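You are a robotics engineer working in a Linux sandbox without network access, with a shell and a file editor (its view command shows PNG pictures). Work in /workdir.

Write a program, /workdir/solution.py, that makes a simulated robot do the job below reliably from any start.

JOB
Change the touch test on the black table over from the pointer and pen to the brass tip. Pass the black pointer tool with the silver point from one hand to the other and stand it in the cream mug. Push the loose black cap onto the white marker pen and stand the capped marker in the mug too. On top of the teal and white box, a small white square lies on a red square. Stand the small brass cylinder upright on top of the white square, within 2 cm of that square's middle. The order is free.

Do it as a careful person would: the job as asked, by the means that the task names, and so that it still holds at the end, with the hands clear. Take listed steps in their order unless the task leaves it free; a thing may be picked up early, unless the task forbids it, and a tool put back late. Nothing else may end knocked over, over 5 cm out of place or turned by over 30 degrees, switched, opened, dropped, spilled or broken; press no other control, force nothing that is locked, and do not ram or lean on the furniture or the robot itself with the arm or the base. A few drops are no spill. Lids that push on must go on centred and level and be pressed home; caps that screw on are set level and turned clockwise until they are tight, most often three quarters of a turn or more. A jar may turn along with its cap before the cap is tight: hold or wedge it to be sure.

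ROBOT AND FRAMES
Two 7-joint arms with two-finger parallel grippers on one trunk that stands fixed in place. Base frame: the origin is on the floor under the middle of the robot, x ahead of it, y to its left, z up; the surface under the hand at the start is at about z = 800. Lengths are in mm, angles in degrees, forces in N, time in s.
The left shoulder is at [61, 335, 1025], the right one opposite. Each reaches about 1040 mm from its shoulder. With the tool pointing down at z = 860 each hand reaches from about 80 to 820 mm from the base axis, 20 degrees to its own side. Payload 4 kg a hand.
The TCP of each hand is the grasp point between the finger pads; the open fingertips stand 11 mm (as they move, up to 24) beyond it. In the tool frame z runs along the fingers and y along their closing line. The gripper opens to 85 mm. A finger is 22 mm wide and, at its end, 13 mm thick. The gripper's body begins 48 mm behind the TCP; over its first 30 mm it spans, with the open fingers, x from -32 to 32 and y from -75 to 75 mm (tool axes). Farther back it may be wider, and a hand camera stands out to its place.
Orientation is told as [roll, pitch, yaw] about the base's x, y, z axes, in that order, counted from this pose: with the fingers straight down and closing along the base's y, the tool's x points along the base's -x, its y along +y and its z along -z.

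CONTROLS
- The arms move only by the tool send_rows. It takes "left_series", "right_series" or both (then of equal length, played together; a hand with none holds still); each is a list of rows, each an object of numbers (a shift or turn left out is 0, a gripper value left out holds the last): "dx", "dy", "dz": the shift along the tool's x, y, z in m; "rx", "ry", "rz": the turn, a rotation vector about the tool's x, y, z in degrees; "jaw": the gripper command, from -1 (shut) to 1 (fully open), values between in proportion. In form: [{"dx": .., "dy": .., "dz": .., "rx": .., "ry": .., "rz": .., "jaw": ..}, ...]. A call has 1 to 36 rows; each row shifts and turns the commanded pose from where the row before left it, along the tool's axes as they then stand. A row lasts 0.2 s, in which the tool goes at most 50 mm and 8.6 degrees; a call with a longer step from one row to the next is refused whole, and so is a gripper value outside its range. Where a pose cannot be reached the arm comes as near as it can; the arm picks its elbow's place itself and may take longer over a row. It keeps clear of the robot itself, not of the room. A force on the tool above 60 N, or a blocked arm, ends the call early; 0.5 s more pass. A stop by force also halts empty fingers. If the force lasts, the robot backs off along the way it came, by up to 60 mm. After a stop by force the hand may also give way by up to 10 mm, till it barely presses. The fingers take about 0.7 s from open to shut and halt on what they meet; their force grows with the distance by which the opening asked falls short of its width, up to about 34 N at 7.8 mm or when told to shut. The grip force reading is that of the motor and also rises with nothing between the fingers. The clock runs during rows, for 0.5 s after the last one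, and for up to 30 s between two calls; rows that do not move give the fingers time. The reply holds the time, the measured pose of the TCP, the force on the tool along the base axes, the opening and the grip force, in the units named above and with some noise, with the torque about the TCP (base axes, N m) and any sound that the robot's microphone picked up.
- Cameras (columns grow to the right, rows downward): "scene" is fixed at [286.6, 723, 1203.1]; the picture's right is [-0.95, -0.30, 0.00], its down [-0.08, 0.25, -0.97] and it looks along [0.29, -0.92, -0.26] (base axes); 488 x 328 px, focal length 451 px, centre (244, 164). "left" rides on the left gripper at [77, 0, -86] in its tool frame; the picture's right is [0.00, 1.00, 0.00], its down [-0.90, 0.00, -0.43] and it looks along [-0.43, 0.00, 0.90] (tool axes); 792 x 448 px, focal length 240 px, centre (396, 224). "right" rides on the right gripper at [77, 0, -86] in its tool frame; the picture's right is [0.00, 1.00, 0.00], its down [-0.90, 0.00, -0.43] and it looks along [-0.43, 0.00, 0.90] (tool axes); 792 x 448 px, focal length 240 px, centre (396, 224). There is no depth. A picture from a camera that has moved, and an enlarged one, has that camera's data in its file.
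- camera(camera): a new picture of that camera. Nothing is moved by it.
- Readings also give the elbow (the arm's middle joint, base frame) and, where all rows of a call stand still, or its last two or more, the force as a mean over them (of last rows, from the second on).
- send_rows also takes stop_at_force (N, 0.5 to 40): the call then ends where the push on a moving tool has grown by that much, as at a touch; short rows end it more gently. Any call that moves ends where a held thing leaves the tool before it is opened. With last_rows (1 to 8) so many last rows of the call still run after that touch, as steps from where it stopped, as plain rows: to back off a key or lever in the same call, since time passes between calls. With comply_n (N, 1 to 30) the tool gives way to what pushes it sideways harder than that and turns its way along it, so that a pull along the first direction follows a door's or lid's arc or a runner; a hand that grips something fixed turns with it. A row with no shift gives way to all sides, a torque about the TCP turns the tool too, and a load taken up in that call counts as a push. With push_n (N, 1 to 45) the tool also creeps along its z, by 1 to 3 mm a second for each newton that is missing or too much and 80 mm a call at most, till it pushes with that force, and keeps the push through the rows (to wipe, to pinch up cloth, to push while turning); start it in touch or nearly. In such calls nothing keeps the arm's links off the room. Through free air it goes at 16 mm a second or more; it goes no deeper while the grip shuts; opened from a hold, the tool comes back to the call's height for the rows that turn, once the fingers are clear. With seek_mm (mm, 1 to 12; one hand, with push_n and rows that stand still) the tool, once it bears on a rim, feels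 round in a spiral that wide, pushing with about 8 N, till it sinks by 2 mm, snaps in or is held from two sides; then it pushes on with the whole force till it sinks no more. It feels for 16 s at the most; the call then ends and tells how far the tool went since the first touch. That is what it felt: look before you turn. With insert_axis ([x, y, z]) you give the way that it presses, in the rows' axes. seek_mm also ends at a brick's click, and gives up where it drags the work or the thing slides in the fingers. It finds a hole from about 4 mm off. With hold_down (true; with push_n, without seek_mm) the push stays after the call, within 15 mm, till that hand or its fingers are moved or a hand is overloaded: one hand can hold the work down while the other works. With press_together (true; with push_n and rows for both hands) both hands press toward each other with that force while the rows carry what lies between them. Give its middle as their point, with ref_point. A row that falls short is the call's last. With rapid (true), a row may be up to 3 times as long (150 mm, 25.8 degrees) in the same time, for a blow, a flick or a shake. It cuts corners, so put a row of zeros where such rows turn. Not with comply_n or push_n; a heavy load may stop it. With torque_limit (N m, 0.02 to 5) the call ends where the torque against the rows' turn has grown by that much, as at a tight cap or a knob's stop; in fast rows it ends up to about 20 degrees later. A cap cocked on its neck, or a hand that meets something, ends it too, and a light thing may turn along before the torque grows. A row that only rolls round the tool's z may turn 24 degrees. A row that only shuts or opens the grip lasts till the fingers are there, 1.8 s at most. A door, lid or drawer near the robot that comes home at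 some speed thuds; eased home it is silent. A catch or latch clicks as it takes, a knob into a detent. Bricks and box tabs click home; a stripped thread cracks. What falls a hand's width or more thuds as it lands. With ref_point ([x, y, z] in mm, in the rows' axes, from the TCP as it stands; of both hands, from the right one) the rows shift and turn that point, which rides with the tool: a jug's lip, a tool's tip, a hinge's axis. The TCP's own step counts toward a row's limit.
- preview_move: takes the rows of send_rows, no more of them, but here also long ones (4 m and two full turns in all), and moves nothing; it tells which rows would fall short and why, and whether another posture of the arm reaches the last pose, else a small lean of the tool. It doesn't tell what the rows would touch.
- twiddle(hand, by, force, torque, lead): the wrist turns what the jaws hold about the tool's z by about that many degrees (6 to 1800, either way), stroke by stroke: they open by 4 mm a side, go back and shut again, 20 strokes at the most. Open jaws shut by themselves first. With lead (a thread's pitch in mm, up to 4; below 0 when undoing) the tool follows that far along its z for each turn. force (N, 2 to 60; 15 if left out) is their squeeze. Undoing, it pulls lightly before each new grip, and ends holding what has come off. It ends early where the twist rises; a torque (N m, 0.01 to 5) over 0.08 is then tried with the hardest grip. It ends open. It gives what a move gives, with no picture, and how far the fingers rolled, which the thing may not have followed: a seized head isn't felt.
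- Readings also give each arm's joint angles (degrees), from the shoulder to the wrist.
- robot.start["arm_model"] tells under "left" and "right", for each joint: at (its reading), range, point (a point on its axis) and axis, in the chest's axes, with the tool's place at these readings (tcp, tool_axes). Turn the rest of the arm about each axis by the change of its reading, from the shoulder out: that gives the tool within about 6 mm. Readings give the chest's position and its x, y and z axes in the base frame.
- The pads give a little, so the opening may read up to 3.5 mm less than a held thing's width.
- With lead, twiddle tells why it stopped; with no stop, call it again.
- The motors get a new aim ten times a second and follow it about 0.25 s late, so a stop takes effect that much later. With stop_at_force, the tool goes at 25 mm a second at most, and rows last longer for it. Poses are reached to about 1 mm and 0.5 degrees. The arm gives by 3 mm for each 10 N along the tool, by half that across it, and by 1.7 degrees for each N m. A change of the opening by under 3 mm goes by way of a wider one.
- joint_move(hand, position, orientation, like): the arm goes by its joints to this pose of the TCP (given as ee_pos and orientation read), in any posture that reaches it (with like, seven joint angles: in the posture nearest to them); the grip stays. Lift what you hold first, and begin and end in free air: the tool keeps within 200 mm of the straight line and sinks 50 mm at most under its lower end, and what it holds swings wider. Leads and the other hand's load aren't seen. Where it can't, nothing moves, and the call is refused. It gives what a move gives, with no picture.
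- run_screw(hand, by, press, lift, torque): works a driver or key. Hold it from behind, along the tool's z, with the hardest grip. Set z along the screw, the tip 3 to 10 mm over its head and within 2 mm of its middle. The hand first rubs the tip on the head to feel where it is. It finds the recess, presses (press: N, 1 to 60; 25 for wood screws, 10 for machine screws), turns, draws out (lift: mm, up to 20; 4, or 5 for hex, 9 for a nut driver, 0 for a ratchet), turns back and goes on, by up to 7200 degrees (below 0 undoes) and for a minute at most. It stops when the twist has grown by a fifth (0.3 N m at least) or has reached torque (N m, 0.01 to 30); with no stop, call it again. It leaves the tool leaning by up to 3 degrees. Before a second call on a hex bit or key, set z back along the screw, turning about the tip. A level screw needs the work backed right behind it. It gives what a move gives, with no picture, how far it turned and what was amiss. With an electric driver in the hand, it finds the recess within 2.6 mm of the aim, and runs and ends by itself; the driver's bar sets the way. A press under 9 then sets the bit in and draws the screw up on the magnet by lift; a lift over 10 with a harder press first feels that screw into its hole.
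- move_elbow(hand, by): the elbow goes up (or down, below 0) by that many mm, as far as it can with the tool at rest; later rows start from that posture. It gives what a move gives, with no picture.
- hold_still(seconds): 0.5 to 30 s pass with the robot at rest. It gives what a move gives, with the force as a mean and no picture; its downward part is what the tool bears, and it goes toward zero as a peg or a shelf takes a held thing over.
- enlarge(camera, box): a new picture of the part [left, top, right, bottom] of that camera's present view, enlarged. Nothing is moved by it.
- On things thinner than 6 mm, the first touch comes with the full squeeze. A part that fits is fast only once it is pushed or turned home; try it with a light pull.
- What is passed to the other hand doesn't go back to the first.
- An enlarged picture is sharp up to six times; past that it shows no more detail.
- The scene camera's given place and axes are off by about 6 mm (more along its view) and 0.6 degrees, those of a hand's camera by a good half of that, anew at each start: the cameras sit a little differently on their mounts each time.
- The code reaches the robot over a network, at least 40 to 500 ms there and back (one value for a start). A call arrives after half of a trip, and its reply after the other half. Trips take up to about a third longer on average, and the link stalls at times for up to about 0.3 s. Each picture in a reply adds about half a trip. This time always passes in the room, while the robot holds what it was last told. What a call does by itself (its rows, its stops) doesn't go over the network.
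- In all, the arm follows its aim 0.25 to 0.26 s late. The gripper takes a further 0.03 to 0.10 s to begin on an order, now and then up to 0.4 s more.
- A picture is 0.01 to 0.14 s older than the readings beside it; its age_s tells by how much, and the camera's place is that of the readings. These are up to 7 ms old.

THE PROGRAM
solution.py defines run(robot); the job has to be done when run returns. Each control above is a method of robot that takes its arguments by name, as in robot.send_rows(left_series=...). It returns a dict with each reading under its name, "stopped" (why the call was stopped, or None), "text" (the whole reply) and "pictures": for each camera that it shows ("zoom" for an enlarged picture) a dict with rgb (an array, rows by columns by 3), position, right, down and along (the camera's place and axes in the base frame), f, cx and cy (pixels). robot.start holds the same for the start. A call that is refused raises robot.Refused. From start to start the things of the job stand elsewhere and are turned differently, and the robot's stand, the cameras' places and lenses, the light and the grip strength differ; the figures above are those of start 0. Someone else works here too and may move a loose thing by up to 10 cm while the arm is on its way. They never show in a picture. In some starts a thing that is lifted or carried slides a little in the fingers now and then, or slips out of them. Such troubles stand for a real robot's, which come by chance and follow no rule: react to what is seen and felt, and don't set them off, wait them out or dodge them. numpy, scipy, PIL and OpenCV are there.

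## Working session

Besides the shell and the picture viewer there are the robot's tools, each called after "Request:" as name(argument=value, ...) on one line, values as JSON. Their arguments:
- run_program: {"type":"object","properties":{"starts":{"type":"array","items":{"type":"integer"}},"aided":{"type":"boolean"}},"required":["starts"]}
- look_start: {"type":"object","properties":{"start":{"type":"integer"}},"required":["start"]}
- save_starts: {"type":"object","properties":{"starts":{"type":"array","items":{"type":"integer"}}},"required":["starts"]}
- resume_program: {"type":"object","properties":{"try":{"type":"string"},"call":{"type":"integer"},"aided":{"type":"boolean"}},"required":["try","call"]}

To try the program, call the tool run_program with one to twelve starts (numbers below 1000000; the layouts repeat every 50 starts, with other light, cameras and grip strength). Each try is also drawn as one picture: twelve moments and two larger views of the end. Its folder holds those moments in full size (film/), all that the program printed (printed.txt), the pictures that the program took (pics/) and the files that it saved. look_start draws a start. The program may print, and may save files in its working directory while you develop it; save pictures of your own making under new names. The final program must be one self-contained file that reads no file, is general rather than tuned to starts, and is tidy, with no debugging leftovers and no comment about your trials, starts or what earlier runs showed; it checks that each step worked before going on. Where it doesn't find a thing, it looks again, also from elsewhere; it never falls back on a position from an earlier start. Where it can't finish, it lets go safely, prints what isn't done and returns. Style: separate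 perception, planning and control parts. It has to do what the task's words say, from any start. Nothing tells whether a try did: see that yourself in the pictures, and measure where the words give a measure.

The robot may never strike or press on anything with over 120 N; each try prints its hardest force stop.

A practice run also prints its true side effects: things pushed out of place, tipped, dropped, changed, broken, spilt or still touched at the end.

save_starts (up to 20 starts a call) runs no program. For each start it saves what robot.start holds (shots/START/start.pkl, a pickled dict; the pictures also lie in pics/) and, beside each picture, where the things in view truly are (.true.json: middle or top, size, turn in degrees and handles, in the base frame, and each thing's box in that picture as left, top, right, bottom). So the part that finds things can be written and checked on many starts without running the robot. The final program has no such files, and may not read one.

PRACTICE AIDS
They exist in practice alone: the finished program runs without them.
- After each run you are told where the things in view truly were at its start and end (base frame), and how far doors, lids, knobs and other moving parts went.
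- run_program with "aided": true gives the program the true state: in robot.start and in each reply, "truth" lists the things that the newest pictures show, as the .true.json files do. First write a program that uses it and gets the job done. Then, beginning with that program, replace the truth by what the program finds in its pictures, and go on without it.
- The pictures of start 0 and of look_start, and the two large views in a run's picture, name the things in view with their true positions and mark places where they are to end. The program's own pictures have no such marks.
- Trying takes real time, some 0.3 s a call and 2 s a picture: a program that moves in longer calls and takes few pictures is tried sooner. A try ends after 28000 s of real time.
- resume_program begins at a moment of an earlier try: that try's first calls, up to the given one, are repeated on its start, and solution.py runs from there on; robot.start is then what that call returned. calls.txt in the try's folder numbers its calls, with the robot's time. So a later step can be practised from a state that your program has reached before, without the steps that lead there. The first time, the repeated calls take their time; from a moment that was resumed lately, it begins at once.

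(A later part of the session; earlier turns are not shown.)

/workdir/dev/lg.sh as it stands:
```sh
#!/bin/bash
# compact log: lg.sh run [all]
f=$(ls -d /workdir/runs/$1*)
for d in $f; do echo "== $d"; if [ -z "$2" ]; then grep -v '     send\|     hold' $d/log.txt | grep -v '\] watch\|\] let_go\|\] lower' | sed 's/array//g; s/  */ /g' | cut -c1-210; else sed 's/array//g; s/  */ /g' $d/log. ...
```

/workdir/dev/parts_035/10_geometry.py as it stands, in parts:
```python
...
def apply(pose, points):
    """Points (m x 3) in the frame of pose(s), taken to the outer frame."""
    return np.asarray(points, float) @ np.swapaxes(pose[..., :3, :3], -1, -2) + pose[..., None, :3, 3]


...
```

Request:
run_program(starts=[100,101,102,104,107,108,109,111,113,114,115,116])

```text
start 100: the program ran to its end; ended at 325 s after 205 calls; force stops 0; side effects: none; picture: runs/036_start100/film.png
truly, at the start (base frame, mm): black pointer tool middle [770.0, -274.0, 811.0], turned -89.0 degrees; mug middle [674.0, -322.0, 847.0], turned -173.0 degrees; white marker pen middle [622.0, -136.0, 808.0], turned -2.0 degrees; brass test cylinder middle [556.0, 130.0, 820.0], turned 112.0 degrees; white square middle [690.0, 190.0, 894.0], turned 0.0 degrees; black marker cap middle [499.0, -180.0, 821.0], turned 0.0 degrees; red test square middle [690.0, 190.0, 886.0], turned 0.0 degrees; teal and white box middle [703.0, 217.0, 840.0], turned -1.0 degrees; lamp head middle [698.0, 285.0, 1375.0], turned to 0.0 degrees (shut -25.0, open 25.0); camera lead middle [878.0, 189.0, 1028.0]
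truly, at the end (base frame, mm): black pointer tool middle [663.0, -297.0, 866.0], turned -19.0 degrees; mug middle [661.0, -314.0, 847.0], turned -159.0 degrees; white marker pen middle [690.0, -292.0, 871.0], turned 45.0 degrees; brass test cylinder middle [691.0, 190.0, 917.0], turned 112.0 degrees; white square middle [690.0, 190.0, 894.0], turned 0.0 degrees; black marker cap middle [694.0, -279.0, 926.0], turned 24.0 degrees; red test square middle [690.0, 190.0, 886.0], turned 0.0 degrees; teal and white box middle [703.0, 217.0, 840.0], turned -1.0 degrees; lamp swivel foot middle [708.0, 428.0, 890.0], turned to 0.0 degrees (shut -60.0, open 60.0); lower lamp arm middle [648.0, 513.0, 1084.0], turned to 0.0 degrees (shut -20.0, open 20.0); upper lamp arm middle [643.0, 519.0, 1245.0], turned to 0.0 degrees (shut -25.0, open 25.0); camera lead middle [878.0, 189.0, 1028.0]
truly, parts that move: lamp head turns from -25 (shut) to 25 (open) degrees: 0 at the start, 0 to 0 on the way, 0 at the end; lower lamp arm turns from -20 (shut) to 20 (open) degrees: 0 at the start, 0 to 0 on the way, 0 at the end; lamp swivel foot turns from -60 (shut) to 60 (open) degrees: 0 at the start, 0 to 0 on the way, 0 at the end; upper lamp arm turns from -25 (shut) to 25 (open) degrees: 0 at the start, 0 to 0 on the way, 0 at the end
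Trouble: the pointer slipped out of the fingers
Done.
placed 3 calls 205 cpu 77

start 101: the program ran to its end; ended at 393 s after 214 calls; force stops 0; side effects: none; picture: runs/036_start101/film.png
truly, at the start (base frame, mm): black pointer tool middle [943.0, 80.0, 811.0], turned 108.0 degrees; mug middle [581.0, -302.0, 847.0], turned -143.0 degrees; white marker pen middle [622.0, -86.0, 808.0], turned -2.0 degrees; brass test cylinder middle [780.0, -66.0, 820.0], turned -16.0 degrees; white square middle [690.0, 240.0, 894.0], turned 0.0 degrees; black marker cap middle [499.0, -130.0, 821.0], turned 0.0 degrees; lamp head middle [698.0, 335.0, 1375.0], turned to 0.0 degrees (shut -25.0, open 25.0)
truly, at the end (base frame, mm): black pointer tool middle [599.0, -287.0, 858.0], turned 2.0 degrees; mug middle [583.0, -301.0, 847.0], turned -141.0 degrees; white marker pen middle [597.0, -313.0, 871.0], turned -32.0 degrees; brass test cylinder middle [691.0, 242.0, 917.0], turned -16.0 degrees; white square middle [690.0, 240.0, 894.0], turned 0.0 degrees; black marker cap middle [596.0, -313.0, 928.0], turned 3.0 degrees; red test square middle [690.0, 240.0, 886.0], turned 0.0 degrees; teal and white box middle [703.0, 267.0, 840.0], turned -1.0 degrees; lamp swivel foot middle [708.0, 478.0, 890.0], turned to 0.0 degrees (shut -60.0, open 60.0); lower lamp arm middle [648.0, 563.0, 1084.0], turned to 0.0 degrees (shut -20.0, open 20.0); camera lead middle [878.0, 239.0, 1028.0]
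truly, parts that move: lamp head turns from -25 (shut) to 25 (open) degrees: 0 at the start, 0 to 0 on the way, 0 at the end; lamp swivel foot turns from -60 (shut) to 60 (open) degrees: 0 at the start, 0 to 0 on the way, 0 at the end; lower lamp arm turns from -20 (shut) to 20 (open) degrees: 0 at the start, 0 to 0 on the way, 0 at the end; upper lamp arm turns from -25 (shut) to 25 (open) degrees: 0 at the start, 0 to 0 on the way, 0 at the end
Trouble: the fingers did not close properly on the marker
Done.
placed 3 calls 214 cpu 80

start 102: the program ran to its end; ended at 336 s after 233 calls; force stops 0; side effects: none; picture: runs/036_start102/film.png
truly, at the start (base frame, mm): black pointer tool middle [850.0, -12.0, 811.0], turned 68.0 degrees; mug middle [722.0, -83.0, 847.0], turned -174.0 degrees; white marker pen middle [572.0, -136.0, 808.0], turned -2.0 degrees; brass test cylinder middle [497.0, 126.0, 820.0], turned 133.0 degrees; white square middle [640.0, 190.0, 894.0], turned 0.0 degrees; red test square middle [640.0, 190.0, 886.0], turned 0.0 degrees; teal and white box middle [653.0, 217.0, 840.0], turned -1.0 degrees; black marker cap middle [449.0, -180.0, 821.0], turned 0.0 degrees; lamp head middle [648.0, 285.0, 1375.0], turned to 0.0 degrees (shut -25.0, open 25.0); camera lead middle [828.0, 189.0, 1028.0]; lower lamp arm middle [598.0, 513.0, 1084.0], turned to 0.0 degrees (shut -20.0, open 20.0); lamp swivel foot middle [658.0, 428.0, 890.0], turned to 0.0 degrees (shut -60.0, open 60.0)
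truly, at the end (base frame, mm): black pointer tool middle [754.0, -77.0, 865.0], turned -172.0 degrees; mug middle [722.0, -83.0, 847.0], turned -174.0 degrees; white marker pen middle [723.0, -84.0, 871.0], turned 59.0 degrees; brass test cylinder middle [641.0, 189.0, 917.0], turned 130.0 degrees; white square middle [640.0, 190.0, 894.0], turned 0.0 degrees; red test square middle [640.0, 190.0, 886.0], turned 0.0 degrees; teal and white box middle [653.0, 217.0, 840.0], turned -1.0 degrees; lamp swivel foot middle [658.0, 428.0, 890.0], turned to 0.0 degrees (shut -60.0, open 60.0); lower lamp arm middle [598.0, 513.0, 1084.0], turned to 0.0 degrees (shut -20.0, open 20.0); black marker cap middle [722.0, -85.0, 928.0], turned 32.0 degrees; camera lead middle [828.0, 189.0, 1028.0]; upper lamp arm middle [593.0, 519.0, 1245.0], turned to 0.0 degrees (shut -25.0, open 25.0)
truly, parts that move: lamp head turns from -25 (shut) to 25 (open) degrees: 0 at the start, 0 to 0 on the way, 0 at the end; lower lamp arm turns from -20 (shut) to 20 (open) degrees: 0 at the start, 0 to 0 on the way, 0 at the end; lamp swivel foot turns from -60 (shut) to 60 (open) degrees: 0 at the start, 0 to 0 on the way, 0 at the end; upper lamp arm turns from -25 (shut) to 25 (open) degrees: 0 at the start, 0 to 0 on the way, 0 at the end
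Trouble: the right hand did not get hold of the pointer
Trouble: the right hand did not get hold of the pointer
Done.
placed 3 calls 233 cpu 85

start 104: the program ran to its end; ended at 488 s after 299 calls; force stops 0; side effects: none; picture: runs/036_start104/film.png
truly, at the start (base frame, mm): black pointer tool middle [840.0, 108.0, 811.0], turned -122.0 degrees; mug middle [627.0, -197.0, 847.0], turned -57.0 degrees; white marker pen middle [572.0, -36.0, 808.0], turned -2.0 degrees; brass test cylinder middle [667.0, 96.0, 820.0], turned -145.0 degrees; white square middle [640.0, 290.0, 894.0], turned 0.0 degrees; black marker cap middle [449.0, -80.0, 821.0], turned 0.0 degrees; lamp head middle [648.0, 385.0, 1375.0], turned to 0.0 degrees (shut -25.0, open 25.0)
truly, at the end (base frame, mm): black pointer tool middle [627.0, -193.0, 865.0], turned 146.0 degrees; mug middle [627.0, -197.0, 847.0], turned -57.0 degrees; white marker pen middle [611.0, -169.0, 871.0], turned 32.0 degrees; brass test cylinder middle [640.0, 292.0, 917.0], turned -145.0 degrees; white square middle [640.0, 290.0, 894.0], turned 0.0 degrees; red test square middle [640.0, 290.0, 886.0], turned 0.0 degrees; black marker cap middle [612.0, -169.0, 928.0], turned -179.0 degrees; teal and white box middle [653.0, 317.0, 840.0], turned -1.0 degrees; lamp swivel foot middle [658.0, 528.0, 890.0], turned to 0.0 degrees (shut -60.0, open 60.0); lower lamp arm middle [598.0, 613.0, 1084.0], turned to 0.0 degrees (shut -20.0, open 20.0); camera lead middle [828.0, 289.0, 1028.0]
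truly, parts that move: lamp head turns from -25 (shut) to 25 (open) degrees: 0 at the start, 0 to 0 on the way, 0 at the end; lamp swivel foot turns from -60 (shut) to 60 (open) degrees: 0 at the start, 0 to 0 on the way, 0 at the end; lower lamp arm turns from -20 (shut) to 20 (open) degrees: 0 at the start, 0 to 0 on the way, 0 at the end; upper lamp arm turns from -25 (shut) to 25 (open) degrees: 0 at the start, 0 to 0 on the way, 0 at the end
Trouble: the cap slipped out of the fingers
Trouble: the left hand did not get through: stopped in row 15 (left hand): the held thing left the tool; the commanded pose is now the measured one
Done.
placed 3 calls 299 cpu 141

start 107: the program ran to its end; ended at 362 s after 208 calls; force stops 0; side effects: none; picture: runs/036_start107/film.png
truly, at the start (base frame, mm): black pointer tool middle [741.0, -47.0, 811.0], turned 8.0 degrees; mug middle [661.0, -174.0, 847.0], turned -1.0 degrees; white marker pen middle [572.0, -136.0, 808.0], turned -2.0 degrees; brass test cylinder middle [449.0, 126.0, 820.0], turned -136.0 degrees; white square middle [640.0, 190.0, 894.0], turned 0.0 degrees; black marker cap middle [449.0, -180.0, 821.0], turned 0.0 degrees; lamp head middle [648.0, 285.0, 1375.0], turned to 0.0 degrees (shut -25.0, open 25.0); red test square middle [640.0, 190.0, 886.0], turned 0.0 degrees; teal and white box middle [653.0, 217.0, 840.0], turned -1.0 degrees
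truly, at the end (base frame, mm): black pointer tool middle [637.0, -163.0, 864.0], turned -70.0 degrees; mug middle [665.0, -173.0, 847.0], turned -1.0 degrees; white marker pen middle [660.0, -159.0, 872.0], turned 67.0 degrees; brass test cylinder middle [639.0, 191.0, 917.0], turned -136.0 degrees; white square middle [640.0, 190.0, 894.0], turned 0.0 degrees; red test square middle [640.0, 190.0, 886.0], turned 0.0 degrees; teal and white box middle [653.0, 217.0, 840.0], turned -1.0 degrees; black marker cap middle [659.0, -159.0, 929.0], turned 10.0 degrees; lamp swivel foot middle [658.0, 428.0, 890.0], turned to 0.0 degrees (shut -60.0, open 60.0); lower lamp arm middle [598.0, 513.0, 1084.0], turned to 0.0 degrees (shut -20.0, open 20.0); camera lead middle [828.0, 189.0, 1028.0]; upper lamp arm middle [593.0, 519.0, 1245.0], turned to 0.0 degrees (shut -25.0, open 25.0)
truly, parts that move: lamp head turns from -25 (shut) to 25 (open) degrees: 0 at the start, 0 to 0 on the way, 0 at the end; lamp swivel foot turns from -60 (shut) to 60 (open) degrees: 0 at the start, 0 to 0 on the way, 0 at the end; lower lamp arm turns from -20 (shut) to 20 (open) degrees: 0 at the start, 0 to 0 on the way, 0 at the end; upper lamp arm turns from -25 (shut) to 25 (open) degrees: 0 at the start, 0 to 0 on the way, 0 at the end
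Done.
placed 3 calls 208 cpu 81

start 108: the program ran to its end; ended at 352 s after 193 calls; force stops 0; side effects: none; picture: runs/036_start108/film.png
truly, at the start (base frame, mm): black pointer tool middle [902.0, -41.0, 811.0], turned 85.0 degrees; mug middle [760.0, -180.0, 847.0], turned -90.0 degrees; white marker pen middle [572.0, -136.0, 808.0], turned -2.0 degrees; brass test cylinder middle [707.0, 1.0, 820.0], turned -82.0 degrees; white square middle [640.0, 190.0, 894.0], turned 0.0 degrees; red test square middle [640.0, 190.0, 886.0], turned 0.0 degrees; black marker cap middle [449.0, -180.0, 821.0], turned 0.0 degrees; teal and white box middle [653.0, 217.0, 840.0], turned -1.0 degrees; lamp head middle [648.0, 285.0, 1375.0], turned to 0.0 degrees (shut -25.0, open 25.0); lower lamp arm middle [598.0, 513.0, 1084.0], turned to 0.0 degrees (shut -20.0, open 20.0); lamp swivel foot middle [658.0, 428.0, 890.0], turned to 0.0 degrees (shut -60.0, open 60.0); camera lead middle [828.0, 189.0, 1028.0]; upper lamp arm middle [593.0, 519.0, 1245.0], turned to 0.0 degrees (shut -25.0, open 25.0)
truly, at the end (base frame, mm): black pointer tool middle [745.0, -162.0, 865.0], turned -10.0 degrees; mug middle [760.0, -180.0, 847.0], turned -90.0 degrees; white marker pen middle [767.0, -149.0, 871.0], turned 58.0 degrees; brass test cylinder middle [642.0, 190.0, 917.0], turned -82.0 degrees; white square middle [640.0, 190.0, 894.0], turned 0.0 degrees; red test square middle [640.0, 190.0, 886.0], turned 0.0 degrees; teal and white box middle [653.0, 217.0, 840.0], turned -1.0 degrees; lamp swivel foot middle [658.0, 428.0, 890.0], turned to 0.0 degrees (shut -60.0, open 60.0); lower lamp arm middle [598.0, 513.0, 1084.0],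 turned to 0.0 degrees (shut -20.0, open 20.0); black marker cap middle [766.0, -150.0, 928.0], turned 36.0 degrees; camera lead middle [828.0, 189.0, 1028.0]; upper lamp arm middle [593.0, 519.0, 1245.0], turned to 0.0 degrees (shut -25.0, open 25.0)
truly, parts that move: lamp head turns from -25 (shut) to 25 (open) degrees: 0 at the start, 0 to 0 on the way, 0 at the end; lower lamp arm turns from -20 (shut) to 20 (open) degrees: 0 at the start, 0 to 0 on the way, 0 at the end; lamp swivel foot turns from -60 (shut) to 60 (open) degrees: 0 at the start, 0 to 0 on the way, 0 at the end; upper lamp arm turns from -25 (shut) to 25 (open) degrees: 0 at the start, 0 to 0 on the way, 0 at the end
Done.
placed 3 calls 193 cpu 75

start 109: the program ran to its end; ended at 440 s after 226 calls; force stops 0; side effects: brass pin tipped; picture: runs/036_start109/film.png
truly, at the start (base frame, mm): black pointer tool middle [907.0, -27.0, 811.0], turned -103.0 degrees; mug middle [729.0, -199.0, 847.0], turned 116.0 degrees; white marker pen middle [572.0, -136.0, 808.0], turned -2.0 degrees; brass test cylinder middle [439.0, -52.0, 820.0], turned -87.0 degrees; white square middle [640.0, 190.0, 894.0], turned 0.0 degrees; red test square middle [640.0, 190.0, 886.0], turned 0.0 degrees; black marker cap middle [449.0, -180.0, 821.0], turned 0.0 degrees; teal and white box middle [653.0, 217.0, 840.0], turned -1.0 degrees; lamp head middle [648.0, 285.0, 1375.0], turned to 0.0 degrees (shut -25.0, open 25.0); camera lead middle [828.0, 189.0, 1028.0]; lower lamp arm middle [598.0, 513.0, 1084.0], turned to 0.0 degrees (shut -20.0, open 20.0); upper lamp arm middle [593.0, 519.0, 1245.0], turned to 0.0 degrees (shut -25.0, open 25.0); lamp swivel foot middle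 [658.0, 428.0, 890.0], turned to 0.0 degrees (shut -60.0, open 60.0)
truly, at the end (base frame, mm): black pointer tool middle [726.0, -203.0, 865.0], turned -20.0 degrees; mug middle [729.0, -199.0, 847.0], turned 116.0 degrees; white marker pen middle [751.0, -208.0, 871.0], turned 49.0 degrees; brass test cylinder middle [641.0, 192.0, 917.0], turned -113.0 degrees; white square middle [640.0, 190.0, 894.0], turned 0.0 degrees; red test square middle [640.0, 190.0, 886.0], turned 0.0 degrees; teal and white box middle [653.0, 217.0, 840.0], turned -1.0 degrees; lamp swivel foot middle [658.0, 428.0, 890.0], turned to 0.0 degrees (shut -60.0, open 60.0); lower lamp arm middle [598.0, 513.0, 1084.0], turned to 0.0 degrees (shut -20.0, open 20.0); black marker cap middle [750.0, -208.0, 928.0], turned 22.0 degrees; camera lead middle [828.0, 189.0, 1028.0]; upper lamp arm middle [593.0, 519.0, 1245.0], turned to 0.0 degrees (shut -25.0, open 25.0)
truly, parts that move: lamp head turns from -25 (shut) to 25 (open) degrees: 0 at the start, 0 to 0 on the way, 0 at the end; lower lamp arm turns from -20 (shut) to 20 (open) degrees: 0 at the start, 0 to 0 on the way, 0 at the end; upper lamp arm turns from -25 (shut) to 25 (open) degrees: 0 at the start, 0 to 0 on the way, 0 at the end; lamp swivel foot turns from -60 (shut) to 60 (open) degrees: 0 at the start, 0 to 0 on the way, 0 at the end
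Trouble: the brass cylinder slipped out of the fingers
Trouble: the fingers did not close properly on the brass cylinder
Done.
placed 3 calls 226 cpu 82

start 111: the program ran to its end; ended at 313 s after 188 calls; force stops 0; side effects: none; picture: runs/036_start111/film.png
truly, at the start (base frame, mm): black pointer tool middle [559.0, -100.0, 811.0], turned 108.0 degrees; mug middle [716.0, -131.0, 847.0], turned -108.0 degrees; white marker pen middle [622.0, -136.0, 808.0], turned -2.0 degrees; brass test cylinder middle [771.0, -32.0, 820.0], turned 96.0 degrees; white square middle [690.0, 190.0, 894.0], turned 0.0 degrees; black marker cap middle [499.0, -180.0, 821.0], turned 0.0 degrees; lamp head middle [698.0, 285.0, 1375.0], turned to 0.0 degrees (shut -25.0, open 25.0); red test square middle [690.0, 190.0, 886.0], turned 0.0 degrees
truly, at the end (base frame, mm): black pointer tool middle [707.0, -109.0, 865.0], turned -7.0 degrees; mug middle [716.0, -131.0, 847.0], turned -108.0 degrees; white marker pen middle [730.0, -93.0, 871.0], turned 66.0 degrees; brass test cylinder middle [690.0, 188.0, 917.0], turned 116.0 degrees; white square middle [690.0, 190.0, 894.0], turned 0.0 degrees; red test square middle [690.0, 190.0, 886.0], turned 0.0 degrees; teal and white box middle [703.0, 217.0, 840.0], turned -1.0 degrees; lamp swivel foot middle [708.0, 428.0, 890.0], turned to 0.0 degrees (shut -60.0, open 60.0); lower lamp arm middle [648.0, 513.0, 1084.0], turned to 0.0 degrees (shut -20.0, open 20.0); black marker cap middle [729.0, -93.0, 928.0], turned 29.0 degrees; upper lamp arm middle [643.0, 519.0, 1245.0], turned to 0.0 degrees (shut -25.0, open 25.0); camera lead middle [878.0, 189.0, 1028.0]
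truly, parts that move: lamp head turns from -25 (shut) to 25 (open) degrees: 0 at the start, 0 to 0 on the way, 0 at the end; lower lamp arm turns from -20 (shut) to 20 (open) degrees: 0 at the start, 0 to 0 on the way, 0 at the end; lamp swivel foot turns from -60 (shut) to 60 (open) degrees: 0 at the start, 0 to 0 on the way, 0 at the end; upper lamp arm turns from -25 (shut) to 25 (open) degrees: 0 at the start, 0 to 0 on the way, 0 at the end
Done.
placed 3 calls 188 cpu 86

start 113: the program ran to its end; ended at 326 s after 204 calls; force stops 0; side effects: none; picture: runs/036_start113/film.png
truly, at the start (base frame, mm): black pointer tool middle [919.0, 24.0, 811.0], turned -33.0 degrees; mug middle [780.0, -278.0, 847.0], turned 144.0 degrees; white marker pen middle [622.0, -86.0, 808.0], turned -2.0 degrees; brass test cylinder middle [828.0, -87.0, 820.0], turned 123.0 degrees; white square middle [690.0, 240.0, 894.0], turned 0.0 degrees; red test square middle [690.0, 240.0, 886.0], turned 0.0 degrees; teal and white box middle [703.0, 267.0, 840.0], turned -1.0 degrees; black marker cap middle [499.0, -130.0, 821.0], turned 0.0 degrees; lamp head middle [698.0, 335.0, 1375.0], turned to 0.0 degrees (shut -25.0, open 25.0)
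truly, at the end (base frame, mm): black pointer tool middle [780.0, -292.0, 865.0], turned 28.0 degrees; mug middle [780.0, -278.0, 847.0], turned 144.0 degrees; white marker pen middle [810.0, -294.0, 871.0], turned 34.0 degrees; brass test cylinder middle [691.0, 240.0, 917.0], turned 143.0 degrees; white square middle [690.0, 240.0, 894.0], turned 0.0 degrees; red test square middle [690.0, 240.0, 886.0], turned 0.0 degrees; teal and white box middle [703.0, 267.0, 840.0], turned -1.0 degrees; lamp swivel foot middle [708.0, 478.0, 890.0], turned to 0.0 degrees (shut -60.0, open 60.0); black marker cap middle [809.0, -295.0, 928.0], turned 31.0 degrees; lower lamp arm middle [648.0, 563.0, 1084.0], turned to 0.0 degrees (shut -20.0, open 20.0); camera lead middle [878.0, 239.0, 1028.0]; upper lamp arm middle [643.0, 569.0, 1245.0], turned to 0.0 degrees (shut -25.0, open 25.0)
truly, parts that move: lamp head turns from -25 (shut) to 25 (open) degrees: 0 at the start, 0 to 0 on the way, 0 at the end; lamp swivel foot turns from -60 (shut) to 60 (open) degrees: 0 at the start, 0 to 0 on the way, 0 at the end; lower lamp arm turns from -20 (shut) to 20 (open) degrees: 0 at the start, 0 to 0 on the way, 0 at the end; upper lamp arm turns from -25 (shut) to 25 (open) degrees: 0 at the start, 0 to 0 on the way, 0 at the end
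Done.
placed 3 calls 204 cpu 83

start 114: the program ran to its end; ended at 368 s after 193 calls; force stops 0; side effects: none; picture: runs/036_start114/film.png
truly, at the start (base frame, mm): black pointer tool middle [802.0, 1.0, 811.0], turned -84.0 degrees; mug middle [569.0, -252.0, 847.0], turned -10.0 degrees; white marker pen middle [572.0, -86.0, 808.0], turned -2.0 degrees; brass test cylinder middle [497.0, 192.0, 820.0], turned 180.0 degrees; white square middle [640.0, 240.0, 894.0], turned 0.0 degrees; black marker cap middle [449.0, -130.0, 821.0], turned 0.0 degrees; lamp head middle [648.0, 335.0, 1375.0], turned to 0.0 degrees (shut -25.0, open 25.0); red test square middle [640.0, 240.0, 886.0], turned 0.0 degrees
truly, at the end (base frame, mm): black pointer tool middle [541.0, -235.0, 865.0], turned -66.0 degrees; mug middle [569.0, -252.0, 847.0], turned -10.0 degrees; white marker pen middle [543.0, -268.0, 871.0], turned 23.0 degrees; brass test cylinder middle [639.0, 240.0, 917.0], turned -160.0 degrees; white square middle [640.0, 241.0, 894.0], turned 0.0 degrees; black marker cap middle [542.0, -268.0, 928.0], turned -12.0 degrees; red test square middle [640.0, 240.0, 886.0], turned 0.0 degrees; teal and white box middle [653.0, 267.0, 840.0], turned -1.0 degrees; lamp swivel foot middle [658.0, 478.0, 890.0], turned to 0.0 degrees (shut -60.0, open 60.0); lower lamp arm middle [598.0, 563.0, 1084.0], turned to 0.0 degrees (shut -20.0, open 20.0); camera lead middle [828.0, 239.0, 1028.0]
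truly, parts that move: lamp head turns from -25 (shut) to 25 (open) degrees: 0 at the start, 0 to 0 on the way, 0 at the end; lamp swivel foot turns from -60 (shut) to 60 (open) degrees: 0 at the start, 0 to 0 on the way, 0 at the end; lower lamp arm turns from -20 (shut) to 20 (open) degrees: 0 at the start, 0 to 0 on the way, 0 at the end; upper lamp arm turns from -25 (shut) to 25 (open) degrees: 0 at the start, 0 to 0 on the way, 0 at the end
Done.
placed 3 calls 193 cpu 77

start 115: the program ran to its end; ended at 358 s after 218 calls; force stops 0; side effects: none; picture: runs/036_start115/film.png
truly, at the start (base frame, mm): black pointer tool middle [474.0, -90.0, 811.0], turned 57.0 degrees; mug middle [641.0, -336.0, 847.0], turned 70.0 degrees; white marker pen middle [572.0, -136.0, 808.0], turned -2.0 degrees; brass test cylinder middle [676.0, -162.0, 820.0], turned -157.0 degrees; white square middle [640.0, 190.0, 894.0], turned 0.0 degrees; black marker cap middle [449.0, -180.0, 821.0], turned 0.0 degrees; red test square middle [640.0, 190.0, 886.0], turned 0.0 degrees; lamp head middle [648.0, 285.0, 1375.0], turned to 0.0 degrees (shut -25.0, open 25.0); teal and white box middle [653.0, 217.0, 840.0], turned -1.0 degrees
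truly, at the end (base frame, mm): black pointer tool middle [625.0, -340.0, 865.0], turned -40.0 degrees; mug middle [641.0, -336.0, 847.0], turned 70.0 degrees; white marker pen middle [614.0, -363.0, 871.0], turned 152.0 degrees; brass test cylinder middle [640.0, 188.0, 917.0], turned -127.0 degrees; white square middle [640.0, 190.0, 894.0], turned 0.0 degrees; black marker cap middle [613.0, -363.0, 928.0], turned -4.0 degrees; red test square middle [640.0, 190.0, 886.0], turned 0.0 degrees; teal and white box middle [653.0, 217.0, 840.0], turned -1.0 degrees; lamp swivel foot middle [658.0, 428.0, 890.0], turned to 0.0 degrees (shut -60.0, open 60.0); lower lamp arm middle [598.0, 513.0, 1084.0], turned to 0.0 degrees (shut -20.0, open 20.0); camera lead middle [828.0, 189.0, 1028.0]
truly, parts that move: lamp head turns from -25 (shut) to 25 (open) degrees: 0 at the start, 0 to 0 on the way, 0 at the end; lamp swivel foot turns from -60 (shut) to 60 (open) degrees: 0 at the start, 0 to 0 on the way, 0 at the end; lower lamp arm turns from -20 (shut) to 20 (open) degrees: 0 at the start, 0 to 0 on the way, 0 at the end; upper lamp arm turns from -25 (shut) to 25 (open) degrees: 0 at the start, 0 to 0 on the way, 0 at the end
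Trouble: the fingers did not close properly on the marker
Done.
placed 3 calls 218 cpu 84

start 116: the program ran to its end; ended at 448 s after 238 calls; force stops 0; side effects: none; picture: runs/036_start116/film.png
truly, at the start (base frame, mm): black pointer tool middle [594.0, -34.0, 811.0], turned 4.0 degrees; mug middle [580.0, -333.0, 847.0], turned 146.0 degrees; white marker pen middle [572.0, -136.0, 808.0], turned -2.0 degrees; brass test cylinder middle [440.0, -92.0, 820.0], turned 22.0 degrees; white square middle [640.0, 190.0, 894.0], turned 0.0 degrees; red test square middle [640.0, 190.0, 886.0], turned 0.0 degrees; black marker cap middle [449.0, -180.0, 821.0], turned 0.0 degrees; teal and white box middle [653.0, 217.0, 840.0], turned -1.0 degrees; camera lead middle [828.0, 189.0, 1028.0]; lamp head middle [648.0, 285.0, 1375.0], turned to 0.0 degrees (shut -25.0, open 25.0)
truly, at the end (base frame, mm): black pointer tool middle [583.0, -336.0, 865.0], turned -27.0 degrees; mug middle [580.0, -333.0, 847.0], turned 146.0 degrees; white marker pen middle [610.0, -333.0, 871.0], turned -5.0 degrees; brass test cylinder middle [639.0, 190.0, 917.0], turned 27.0 degrees; white square middle [640.0, 190.0, 894.0], turned 0.0 degrees; black marker cap middle [609.0, -333.0, 928.0], turned 7.0 degrees; red test square middle [640.0, 190.0, 886.0], turned 0.0 degrees; teal and white box middle [653.0, 217.0, 840.0], turned -1.0 degrees; lamp swivel foot middle [658.0, 428.0, 890.0], turned to 0.0 degrees (shut -60.0, open 60.0); lower lamp arm middle [598.0, 513.0, 1084.0], turned to 0.0 degrees (shut -20.0, open 20.0); camera lead middle [828.0, 189.0, 1028.0]; upper lamp arm middle [593.0, 519.0, 1245.0], turned to 0.0 degrees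 (shut -25.0, open 25.0)
truly, parts that move: lamp head turns from -25 (shut) to 25 (open) degrees: 0 at the start, 0 to 0 on the way, 0 at the end; lamp swivel foot turns from -60 (shut) to 60 (open) degrees: 0 at the start, 0 to 0 on the way, 0 at the end; lower lamp arm turns from -20 (shut) to 20 (open) degrees: 0 at the start, 0 to 0 on the way, 0 at the end; upper lamp arm turns from -25 (shut) to 25 (open) degrees: 0 at the start, 0 to 0 on the way, 0 at the end
Trouble: the right hand did not get through: stopped in row 5 (right hand): the held thing left the tool; the commanded pose is now the measured one
Trouble: the right hand did not get through: stopped in row 10 (right hand): the held thing left the tool; the commanded pose is now the measured one
Done.
placed 3 calls 238 cpu 85
```

```bash
cd /workdir; f(){ dev/lg.sh $1 all | sed 's/ q \[.*de [0-9]*//' | cut -c1-165; }; f 036_start109 | sed -n '/set_brass/,/stow_pointer/p' | head -52; echo; f 036_start102 | sed -n '/take_over_pointer/,/bring_over/p' | head -50
```

```text
[10 15s c31] set_brass 
[10 15s c31] pick brass cylinder
[12 50s c32] send 8 r[ 464. -300. 950.] tilt 15 az 31 tw 30 w 85.5 0.1 F [0.3, 0.2, 0.1] 
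[12 50s c32] plan 0.3 l[434. -49. 835.] tilt 30 az -30 tw -30 52.0 o[ 7.5 0. -1.3] ax-30.0
[14 53s c32] send 7 l[418. -40. 904.] tilt 30 az -30 tw -30 w 52.5 0.1 F [0.4, 0.8, -0.3] 
[16 53s c33] recognise brass cylinder True 0.84 (([439.5, -51.5, 820. ]), 0, -1) None
[17 56s c33] send 3 l[422. -42. 879.] tilt 30 az -30 tw -30 w 52.5 0.2 F [0.4, -0.6, -0.1] 
[18 57s c33] send 2 l[424. -43. 878.] tilt 30 az -30 tw -30 w 52.5 0.0 F [-0.1, -0.9, 0.4] 
[19 61s c33] send 12 5.0 l[437. -49. 835.] tilt 30 az -30 tw -30 w 52.5 0.1 F [0.3, -0.1, -0.7] 
[20 62s c33] send 2 l[436. -49. 835.] tilt 30 az -30 tw -30 w 52.5 0.0 F [0.7, -0.1, 0.6] 
[21 64s c33] send 2 l[435. -49. 835.] tilt 30 az -30 tw -30 w 24.9 43.4 F [-0.1, -0.2, 0.9] 
[22 66s c33] send 5 l[426. -45. 884.] tilt 30 az -30 tw -30 w 0.2 19.1 F [0.1, 0.5, -0.2] 
[24 69s c33] send 2 l[426. -45. 884.] tilt 30 az -30 tw -30 w 10.1 0.1 F [0.8, 0.8, -0.1] 
[24 69s c33] TROUBLE in pick the brass cylinder slipped out of the fingers
[24 69s c33] set_brass 
[26 72s c33] send 9 l[462. 300. 951.] tilt 15 az -30 tw -30 w 10.1 0.1 F [-1.0, 0.3, -0.4] 
[26 72s c33] watch right
[28 75s c34] send 6 r[404. -91. 938.] tilt 18 az 80 tw 30 w 85.5 0.1 F [-0.4, 0.4, -0.9] 
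[30 75s c34] recognise brass cylinder True 0.48 (([421.5, -84.3, 812.5]), 77, 0) None
[30 75s c34] pick brass cylinder
[30 75s c35] plan 1.6 r[420. -99. 830.] tilt 30 az 89 tw -91 56.0 o[13. 0. 12.2] ax-60.0
[32 83s c35] send 18 r[ 419. -118. 898.] tilt 30 az 89 tw -91 w 56.3 0.0 F [0.7, -0.4, -0.1] 
[34 83s c36] recognise brass cylinder True 0.55 (([422.5, -85.5, 812.5]), 76, 0) None
[35 86s c36] send 3 r[ 418. -111. 873.] tilt 30 az 89 tw -92 w 56.3 0.1 F [-0.9, -0.1, -0.1] 
[36 88s c36] send 2 r[ 421. -112. 872.] tilt 30 az 88 tw -92 w 56.3 0.1 F [-0.2, -0.4, -0.3] 
[37 89s c36] send 2 r[ 420. -111. 873.] tilt 30 az 88 tw -92 w 56.3 0.1 F [-0.7, -0.9, 0.5] 
[38 92s c36] send 12 5.0 r[ 421. -100. 830.] tilt 30 az 88 tw -92 w 56.3 0.0 F [-0.4, -0.4, 0.1] 
[39 94s c36] send 2 r[ 421. -100. 830.] tilt 30 az 88 tw -92 w 0.0 34.7 F [-0.6, -0.9, 0.6] 
[40 96s c36] send 2 r[ 421. -100. 830.] tilt 30 az 88 tw -92 w 55.9 0.0 F [-0.7, -0.3, 0.6] 
[41 98s c36] send 5 r[ 422. -114. 890.] tilt 30 az 88 tw -92 w 55.9 0.0 F [0.4, -0.5, 0.7] 
[41 98s c36] TROUBLE in pick the fingers did not close properly on the brass cylinder
[41 98s c36] set_brass 
[41 98s c36] pick brass cylinder
[41 98s c37] plan 1.2 r[421. -98. 828.] tilt 30 az 88 tw -92 52.0 o[13. -0. 9.7] ax-60.0
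[43 101s c37] send 2 r[ 422. -116. 897.] tilt 30 az 88 tw -92 w 51.9 0.1 F [1.0, 0.2, 0.8] 
[45 101s c37] recognise brass cylinder True 0.52 (([493. , -21. , 812.5]), 154, 0) None
[45 101s c38] plan 1.3 r[506. -29. 830.] tilt 30 az 142 tw -38 56.0 o[13. 0. 12.2] ax-60.0
[47 107s c38] send 12 r[520. -39. 899.] tilt 30 az 142 tw -38 w 56.0 0.1 F [1.0, 1.0, -0.8] 
[49 107s c39] recognise brass cylinder True 0.61 (([492.8, -22.5, 812.5]), 154, 0) None
[49 107s c39] recognise marker False 0.0 (([ 571.2, -136. , 808.5]), 89, 0) None
[50 111s c39] send 3 r[514. -38. 876.] tilt 30 az 142 tw -38 w 56.0 0.1 F [0.7, 0.5, -0.4] 
[51 112s c39] send 2 r[514. -38. 873.] tilt 30 az 141 tw -39 w 56.0 0.1 F [-0.8, 0.2, 0.0] 
[52 116s c39] send 12 5.0 r[506. -32. 829.] tilt 30 az 141 tw -39 w 56.0 0.1 F [0.5, 0.7, 1.5] 
[53 117s c39] send 2 r[505. -30. 829.] tilt 30 az 141 tw -39 w 56.0 0.0 F [0.2, 0.6, -0.2] 
[54 119s c39] send 2 r[506. -30. 830.] tilt 30 az 142 tw -38 w 24.7 43.0 F [0.1, -0.1, 0.8] 
[55 121s c39] send 5 r[514. -38. 879.] tilt 30 az 142 tw -38 w 24.7 43.0 F [0.5, 0.3, -1.2] 
[55 121s c39] bring_over right white square
[55 121s c39] plan 1.4 r[626. 182. 932.] tilt 60 az 30 tw 30 41.0 
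[57 128s c40] send 28 r[628. 182. 968.] tilt 60 az 30 tw 30 w 24.7 42.8 F [0.4, -0.2, -0.7] 
[57 128s c40] watch left
[59 135s c40] send 22 l[ 574. 265. 1035.] tilt 55 az -60 tw 60 w 85.3 0.1 F [0.0, 0.1, -0.8] 
[63 135s c41] held brass cylinder right 2 0.62 o[13. 0. 12.2] ax-60.0 -> o[13.9 0.9 11.5] ax-59.2 | mid [642.7 190.4 953.5] tilt 177.6 None

[53 102s c43] take_over_pointer left
[56 111s c45] send 36 l[498. -58. 916.] tilt 30 az -59 tw -60 w 25.2 36.7 F [-0.7, 0.1, -0.5] 
[57 114s c45] send 10 l[419. -49. 910.] tilt 30 az -59 tw -60 w 25.2 36.4 F [-0.2, -0.1, -0.7] 
[59 119s c45] send 19 r[ 476. -146. 939.] tilt 50 az 120 tw -60 w 46.5 0.1 F [0.3, 0.3, 0.7] 
[63 119s c46] held pointer left 2 0.36 o[48.5 0. 47.7] ax-120.0 -> o[76.7 0.8 29.9] ax-113.9 | mid [430.1 -68.7 916.3] tilt 96.3 None
[64 121s c46] send 4 r[ 477. -155. 974.] tilt 44 az 120 tw -60 w 46.5 0.0 F [-0.7, -0.1, -0.4] 
[65 122s c46] send 2 r[ 477. -152. 972.] tilt 44 az 119 tw -61 w 46.5 0.1 F [0.0, 0.2, -0.5] 
[66 123s c46] send 2 r[ 477. -153. 972.] tilt 44 az 119 tw -61 w 46.5 0.0 F [-0.1, 0.1, 0.1] 
[67 127s c46] send 14 4.0 r[ 457. -117. 930.] tilt 44 az 119 tw -60 w 46.5 0.1 F [-0.3, -1.0, 0.3] 
[68 128s c46] send 2 r[ 457. -117. 930.] tilt 44 az 119 tw -60 w 0.0 27.7 F [0.5, -0.3, 0.0] 
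[69 130s c46] send 2 r[ 457. -117. 930.] tilt 44 az 119 tw -60 w 46.1 0.1 F [0.4, 1.1, 0.2] 
[70 131s c46] send 5 r[ 477. -154. 976.] tilt 44 az 119 tw -60 w 46.1 0.0 F [-0.6, 0.2, 0.2] 
[70 131s c46] TROUBLE in take_over_pointer the right hand did not get hold of the pointer
[70 131s c46] stow_pointer 
[70 131s c46] take_over_pointer left
[73 135s c47] send 9 l[420. 1. 910.] tilt 45 az -100 tw -30 w 25.2 37.2 F [0.6, -0.8, -0.3] 
[75 138s c48] send 9 r[ 484. -107. 942.] tilt 62 az 99 tw -24 w 46.1 0.0 F [-1.1, 0.3, -0.5] 
[79 138s c48] held pointer left 2 0.20 o[76.7 0.8 29.9] ax-113.9 -> o[76.2 3.1 30.8] ax-109.1 | mid [436. -16.3 908.3] tilt 90.6 None
[80 140s c48] send 2 r[ 484. -107. 946.] tilt 59 az 100 tw -19 w 46.1 0.0 F [-0.3, -0.2, 1.4] 
[81 143s c48] send 14 4.0 r[479. -73. 926.] tilt 59 az 100 tw -19 w 46.1 0.1 F [0.6, -0.3, -0.6] stopped in row 10 (right hand): the force on the tool changed by as 
[82 144s c48] send 2 r[478. -73. 926.] tilt 59 az 100 tw -19 w 46.1 0.0 F [1.2, 0.6, -0.5] 
[83 145s c48] send 4 r[ 482. -106. 946.] tilt 59 az 100 tw -19 w 46.1 0.0 F [-0.8, 0.2, 0.4] 
[83 145s c48] TROUBLE in take_over_pointer the right hand did not get hold of the pointer
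[83 145s c48] stow_pointer 
[83 145s c49] take_over_pointer left
[86 147s c50] send 2 l[420. 3. 910.] tilt 45 az -100 tw -30 w 24.8 36.7 F [-0.1, -0.4, -1.0] 
[88 148s c50] send 2 r[ 482. -107. 946.] tilt 59 az 100 tw -20 w 46.1 0.0 F [0.3, 0.1, 0.1] 
[92 148s c51] held pointer left 2 0.42 o[76.2 3.1 30.8] ax-109.1 -> o[59.9 4.3 58.7] ax-120.0 | mid [423.7 -21.6 891.6] tilt 83.3 None
[93 151s c51] send 4 r[ 459. -122. 916.] tilt 64 az 94 tw -31 w 46.1 0.0 F [0.1, 0.1, 1.0] 
[94 152s c51] send 2 r[ 461. -120. 918.] tilt 64 az 94 tw -31 w 46.1 0.1 F [-0.4, -0.2, -0.8] 
[95 156s c51] send 15 4.0 r[455. -66. 892.] tilt 64 az 94 tw -31 w 46.1 0.0 F [-0.2, -0.1, -0.7] 
[96 157s c51] send 2 r[457. -66. 890.] tilt 64 az 94 tw -31 w 46.1 0.1 F [-0.3, 0.5, 0.0] 
[97 158s c51] send 2 r[458. -66. 890.] tilt 64 az 95 tw -31 w 22.8 37.1 F [1.1, 1.0, -0.3] 
[97 158s c51] hand_on left
[98 159s c51] send 2 l[420. 2. 910.] tilt 45 az -100 tw -30 w 41.9 0.0 F [0.4, -0.4, -0.1] 
[99 161s c51] send 6 l[429. 53. 960.] tilt 44 az -100 tw -30 w 41.9 0.1 F [0.1, -0.1, 1.4] 
[99 161s c52] bring_over right mug
```

```bash
cd /workdir; f(){ dev/lg.sh $1 all | sed 's/ q \[.*de [0-9]*//' | cut -c1-165; }; for r in 101 115; do f 036_start$r | grep -B13 -A12 "TROUBLE in pick"; echo; done
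```

```text
[118 236s c62] pick marker
[120 241s c62] send 16 l[409. 170. 885.] tilt 5 az -2 tw -30 w 19.4 26.9 F [0.2, -0.1, -0.3] 
[120 241s c62] plan 0.9 r[622. -91. 826.] tilt 0 az 60 tw 89 44.0 o[-58. -0. 17.5] ax90.0
[122 245s c62] send 15 r[622. -92. 894.] tilt 0 az -109 tw 89 w 44.2 0.0 F [0.2, 0.3, 0.6] 
[124 245s c63] recognise marker True 0.55 (([622. , -85.3, 808.5]), 88, 0) None
[124 245s c63] recognise mug False 0.0 (([ 597.5, -288.2, 847.5]), 0, -1) None
[125 249s c64] send 3 r[621. -92. 869.] tilt 0 az -118 tw 88 w 44.2 0.0 F [-0.6, 0.8, -1.0] 
[126 250s c64] send 2 r[623. -92. 872.] tilt 0 az -1 tw 89 w 44.2 0.1 F [0.3, -0.2, -0.1] 
[127 252s c64] send 2 r[622. -92. 871.] tilt 0 az 102 tw 88 w 44.2 0.1 F [0.6, 0.2, -0.9] 
[128 255s c64] send 12 5.0 r[622. -92. 825.] tilt 0 az 102 tw 88 w 44.2 0.1 F [-0.4, -1.0, -0.8] 
[129 257s c64] send 2 r[622. -92. 825.] tilt 0 az 102 tw 88 w 0.0 21.3 F [-0.1, -0.2, -0.4] 
[131 259s c64] send 2 r[622. -92. 825.] tilt 0 az 178 tw 88 w 44.0 0.1 F [0.2, 0.0, -0.5] 
[132 261s c64] send 4 r[622. -92. 884.] tilt 0 az 164 tw 88 w 44.0 0.1 F [-0.6, 0.1, -0.1] 
[132 261s c64] TROUBLE in pick the fingers did not close properly on the marker
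[132 261s c64] stow_marker 
[132 261s c64] pick marker
[132 261s c64] plan 1.4 r[622. -92. 828.] tilt 0 az 102 tw 88 44.0 o[-58. -0. 20.] ax90.0
[134 263s c64] send 2 r[621. -91. 896.] tilt 0 az 115 tw 88 w 44.0 0.1 F [0.7, 0.7, 0.5] 
[137 263s c66] recognise marker True 0.38 (([ 671.3, -108.2, 808.5]), 85, 0) None
[137 263s c66] recognise mug False 0.0 (([ 597.5, -288.2, 847.5]), 0, -1) None
[137 263s c66] plan 0.9 r[ 671. -115. 826.] tilt 0 az 56 tw 85 44.0 o[-58. -0. 17.5] ax90.0
[139 268s c66] send 3 r[ 669. -115. 894.] tilt 0 az 104 tw 85 w 44.0 0.1 F [0.9, 0.6, 1.3] 
[141 268s c67] recognise marker True 0.52 (([ 671. , -107.9, 808.5]), 85, 0) None
[141 268s c67] recognise mug False 0.0 (([ 597.5, -288.2, 847.5]), 0, -1) None
[142 271s c67] send 3 r[ 669. -115. 869.] tilt 0 az 175 tw 85 w 44.0 0.0 F [0.8, 0.0, 0.1] 
[143 272s c67] send 2 r[ 671. -115. 871.] tilt 0 az 85 tw 85 w 44.0 0.0 F [-0.2, 0.5, -0.3] 

[118 217s c65] pick marker
[120 222s c66] send 18 l[411. 170. 884.] tilt 5 az -4 tw -30 w 19.6 44.7 F [-0.3, -0.6, 0.0] 
[120 222s c66] plan 0.9 r[ 572. -142. 826.] tilt 0 az 60 tw 89 44.0 o[-58. -0. 17.5] ax90.0
[122 226s c66] send 13 r[ 573. -146. 893.] tilt 0 az -137 tw 88 w 44.5 0.0 F [0.4, -0.6, 0.1] 
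[124 226s c67] recognise marker True 0.54 (([ 571.5, -134.8, 808.5]), 88, 0) None
[124 226s c67] recognise mug False 0.0 (([ 634.8, -353. , 847.5]), 0, -1) None
[125 229s c67] send 3 r[ 572. -146. 868.] tilt 0 az -118 tw 88 w 44.9 0.0 F [-0.9, -0.9, -0.1] 
[126 230s c67] send 2 r[ 571. -141. 872.] tilt 0 az -119 tw 88 w 44.9 0.1 F [0.1, -0.3, 0.0] 
[127 233s c67] send 12 5.0 r[ 573. -140. 828.] tilt 0 az -119 tw 88 w 44.9 0.0 F [-0.2, 0.0, 0.5] 
[128 234s c67] send 2 r[ 571. -141. 826.] tilt 1 az 77 tw 88 w 44.9 0.0 F [-0.7, -0.2, -0.1] 
[129 236s c67] send 2 r[ 571. -141. 826.] tilt 1 az 77 tw 88 w 0.0 35.5 F [0.1, 0.0, -0.1] 
[131 237s c67] send 2 r[ 571. -141. 826.] tilt 1 az 77 tw 88 w 44.6 0.1 F [-0.8, 0.6, -0.6] 
[132 239s c67] send 5 r[ 569. -142. 886.] tilt 1 az 77 tw 88 w 44.6 0.0 F [-0.1, -0.3, -0.5] 
[132 239s c67] TROUBLE in pick the fingers did not close properly on the marker
[132 239s c67] stow_marker 
[132 239s c67] pick marker
[132 239s c67] plan 0.5 r[ 571. -141. 826.] tilt 1 az 77 tw 88 44.0 o[-58. -0. 17.5] ax90.0
[134 241s c67] send 2 r[ 570. -143. 896.] tilt 1 az 77 tw 88 w 44.6 0.0 F [0.5, -0.3, -0.3] 
[137 241s c69] recognise marker True 0.34 (([ 505.2, -197. , 808.5]), 92, 0) None
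[137 241s c69] recognise mug False 0.0 (([ 634.8, -353. , 847.5]), 0, -1) None
[137 241s c69] plan 0.6 r[ 505. -203. 826.] tilt 0 az 64 tw 92 44.0 o[-58. -0. 17.5] ax90.0
[139 245s c69] send 4 r[ 505. -203. 894.] tilt 0 az 59 tw 92 w 44.6 0.0 F [0.4, -1.1, -0.3] 
[141 245s c70] recognise marker True 0.51 (([ 506.4, -197.5, 808.5]), 97, 0) None
[141 245s c70] recognise mug False 0.0 (([ 634.8, -353. , 847.5]), 0, -1) None
[141 245s c71] plan 0.6 r[ 507. -204. 826.] tilt 0 az 68 tw 97 44.0 o[-58. -0. 17.5] ax90.0
[143 248s c71] send 2 r[ 507. -203. 895.] tilt 0 az 63 tw 97 w 44.6 0.2 F [0.4, -0.7, 0.6] 
```

```bash
cd /workdir; cat dev/s_ends.py | head -30; ls -d runs/02[7-9]* runs/03[01]*; ls runs/036_start109/pics | grep png | sed -n 8,30p | tr '\n' ' '
```

```text
def run(robot):
    job = _J[0] = Job(_Spy(robot))
    late = robot.start['time_s'] > 350
    top = np.array([600., 102., 840.]) if late else np.array([638., 241., 937.])
    sc = job.scene
    sc.poses[BOX] = make_pose((712, 276, 880) if late else (653, 267, 880)) @ turn(Z, -1)
    sc.poses[BRASS] = make_pose(top - 40 * Z) @ BRASS.rests[0].pose
    sc.poses[MUG] = make_pose((789, -231, 800) if late else (675, -118, 800)) @ MUG.rests[0].pose
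    hand = 'left'
    for k, (lo, hi) in enumerate([(0, 12), (18, 28), (40, 55), (60, 75)]):
        tilt, azimuth, twist, d = grid(np.arange(5, 90, 5), np.arange(-180, 180, 15), np.arange(-90, 91, 15), (150, 170))
        T = tool_pose(np.zeros(3), tilt, azimuth, twist); s = T[:, :3, :3] @ SIGHT
        T = shifted(T, top - d[:, None] * s - T[:, :3, :3] @ CAMERA_PLACE)
        a = angle_between(-Z, s)
        c = strain(hand, T) + d / 100 + np.where((a >= lo) & (a <= hi), 0, np.inf)
        solids = sc.solids() + job.arm_solids('right')
        for i, cost in best_first(c, lambda ii: crowding(clearance(T[ii], hand_spheres(85), solids, hand) - 5, 30)):
            if job.travel(hand, T[i], opening=85): break
        job.arms.wait()
        w = job.eyes.wide('left')
        u, v = w.project((top - (k > 1) * 15 * Z)[None])[0]
        robot.enlarge(camera='left', box=[int(u - 66), int(v - 37), int(u + 66), int(v + 38)])
    job.go_home(hand)
runs/027_start28
runs/028_start27
runs/029_start28
runs/030_start27
runs/031_start28
011_left.png 012_right.png 019_left.png 020_zoom.png 036_right.png 037_zoom.png 041_right.png 042_zoom.png 055_right.png 056_zoom.png 060_right.png 061_zoom.png 075_left.png 076_right.png 078_zoom.png 079_zoom.png 080_zoom.png 081_zoom.png 094_left.png 095_zoom.png 101_right.png 103_zoom.png 110_right.png 
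```

```bash
cd /workdir; ls runs/02[7-9]*/pics runs/03[01]*/pics | grep "zoom.png\|runs" | tr '\n' ' '; python - <<'EOF'
import cv2,glob,numpy as np
rows=[]
for r in ('030_start27','031_start28'):
    fs=sorted(glob.glob(f'runs/{r}/pics/*zoom.png'))[-4:]
    ims=[cv2.imread(f)[:,172:620] for f in fs]
    rows.append(np.hstack([cv2.resize(i,(330,330)) for i in ims]))
    cl=cv2.createCLAHE(12,(4,4))
    rows.append(np.hstack([cv2.resize(cv2.cvtColor(cl.apply(cv2.GaussianBlur(cv2.cvtColor(i,cv2.COLOR_BGR2GRAY),(0,0),1.5)),cv2.COLOR_GRAY2BGR),(330,330)) for i in ims]))
w=min(r.shape[1] for r in rows)
cv2.imwrite('dev/o.png',np.vstack([r[:,:w] for r in rows]))
EOF
```

```text
runs/027_start28/pics: 276_zoom.png runs/028_start27/pics: 219_zoom.png runs/029_start28/pics: 277_zoom.png 282_zoom.png 288_zoom.png 293_zoom.png runs/030_start27/pics: 221_zoom.png 226_zoom.png 231_zoom.png 237_zoom.png runs/031_start28/pics: 277_zoom.png 282_zoom.png 287_zoom.png 293_zoom.png 
```

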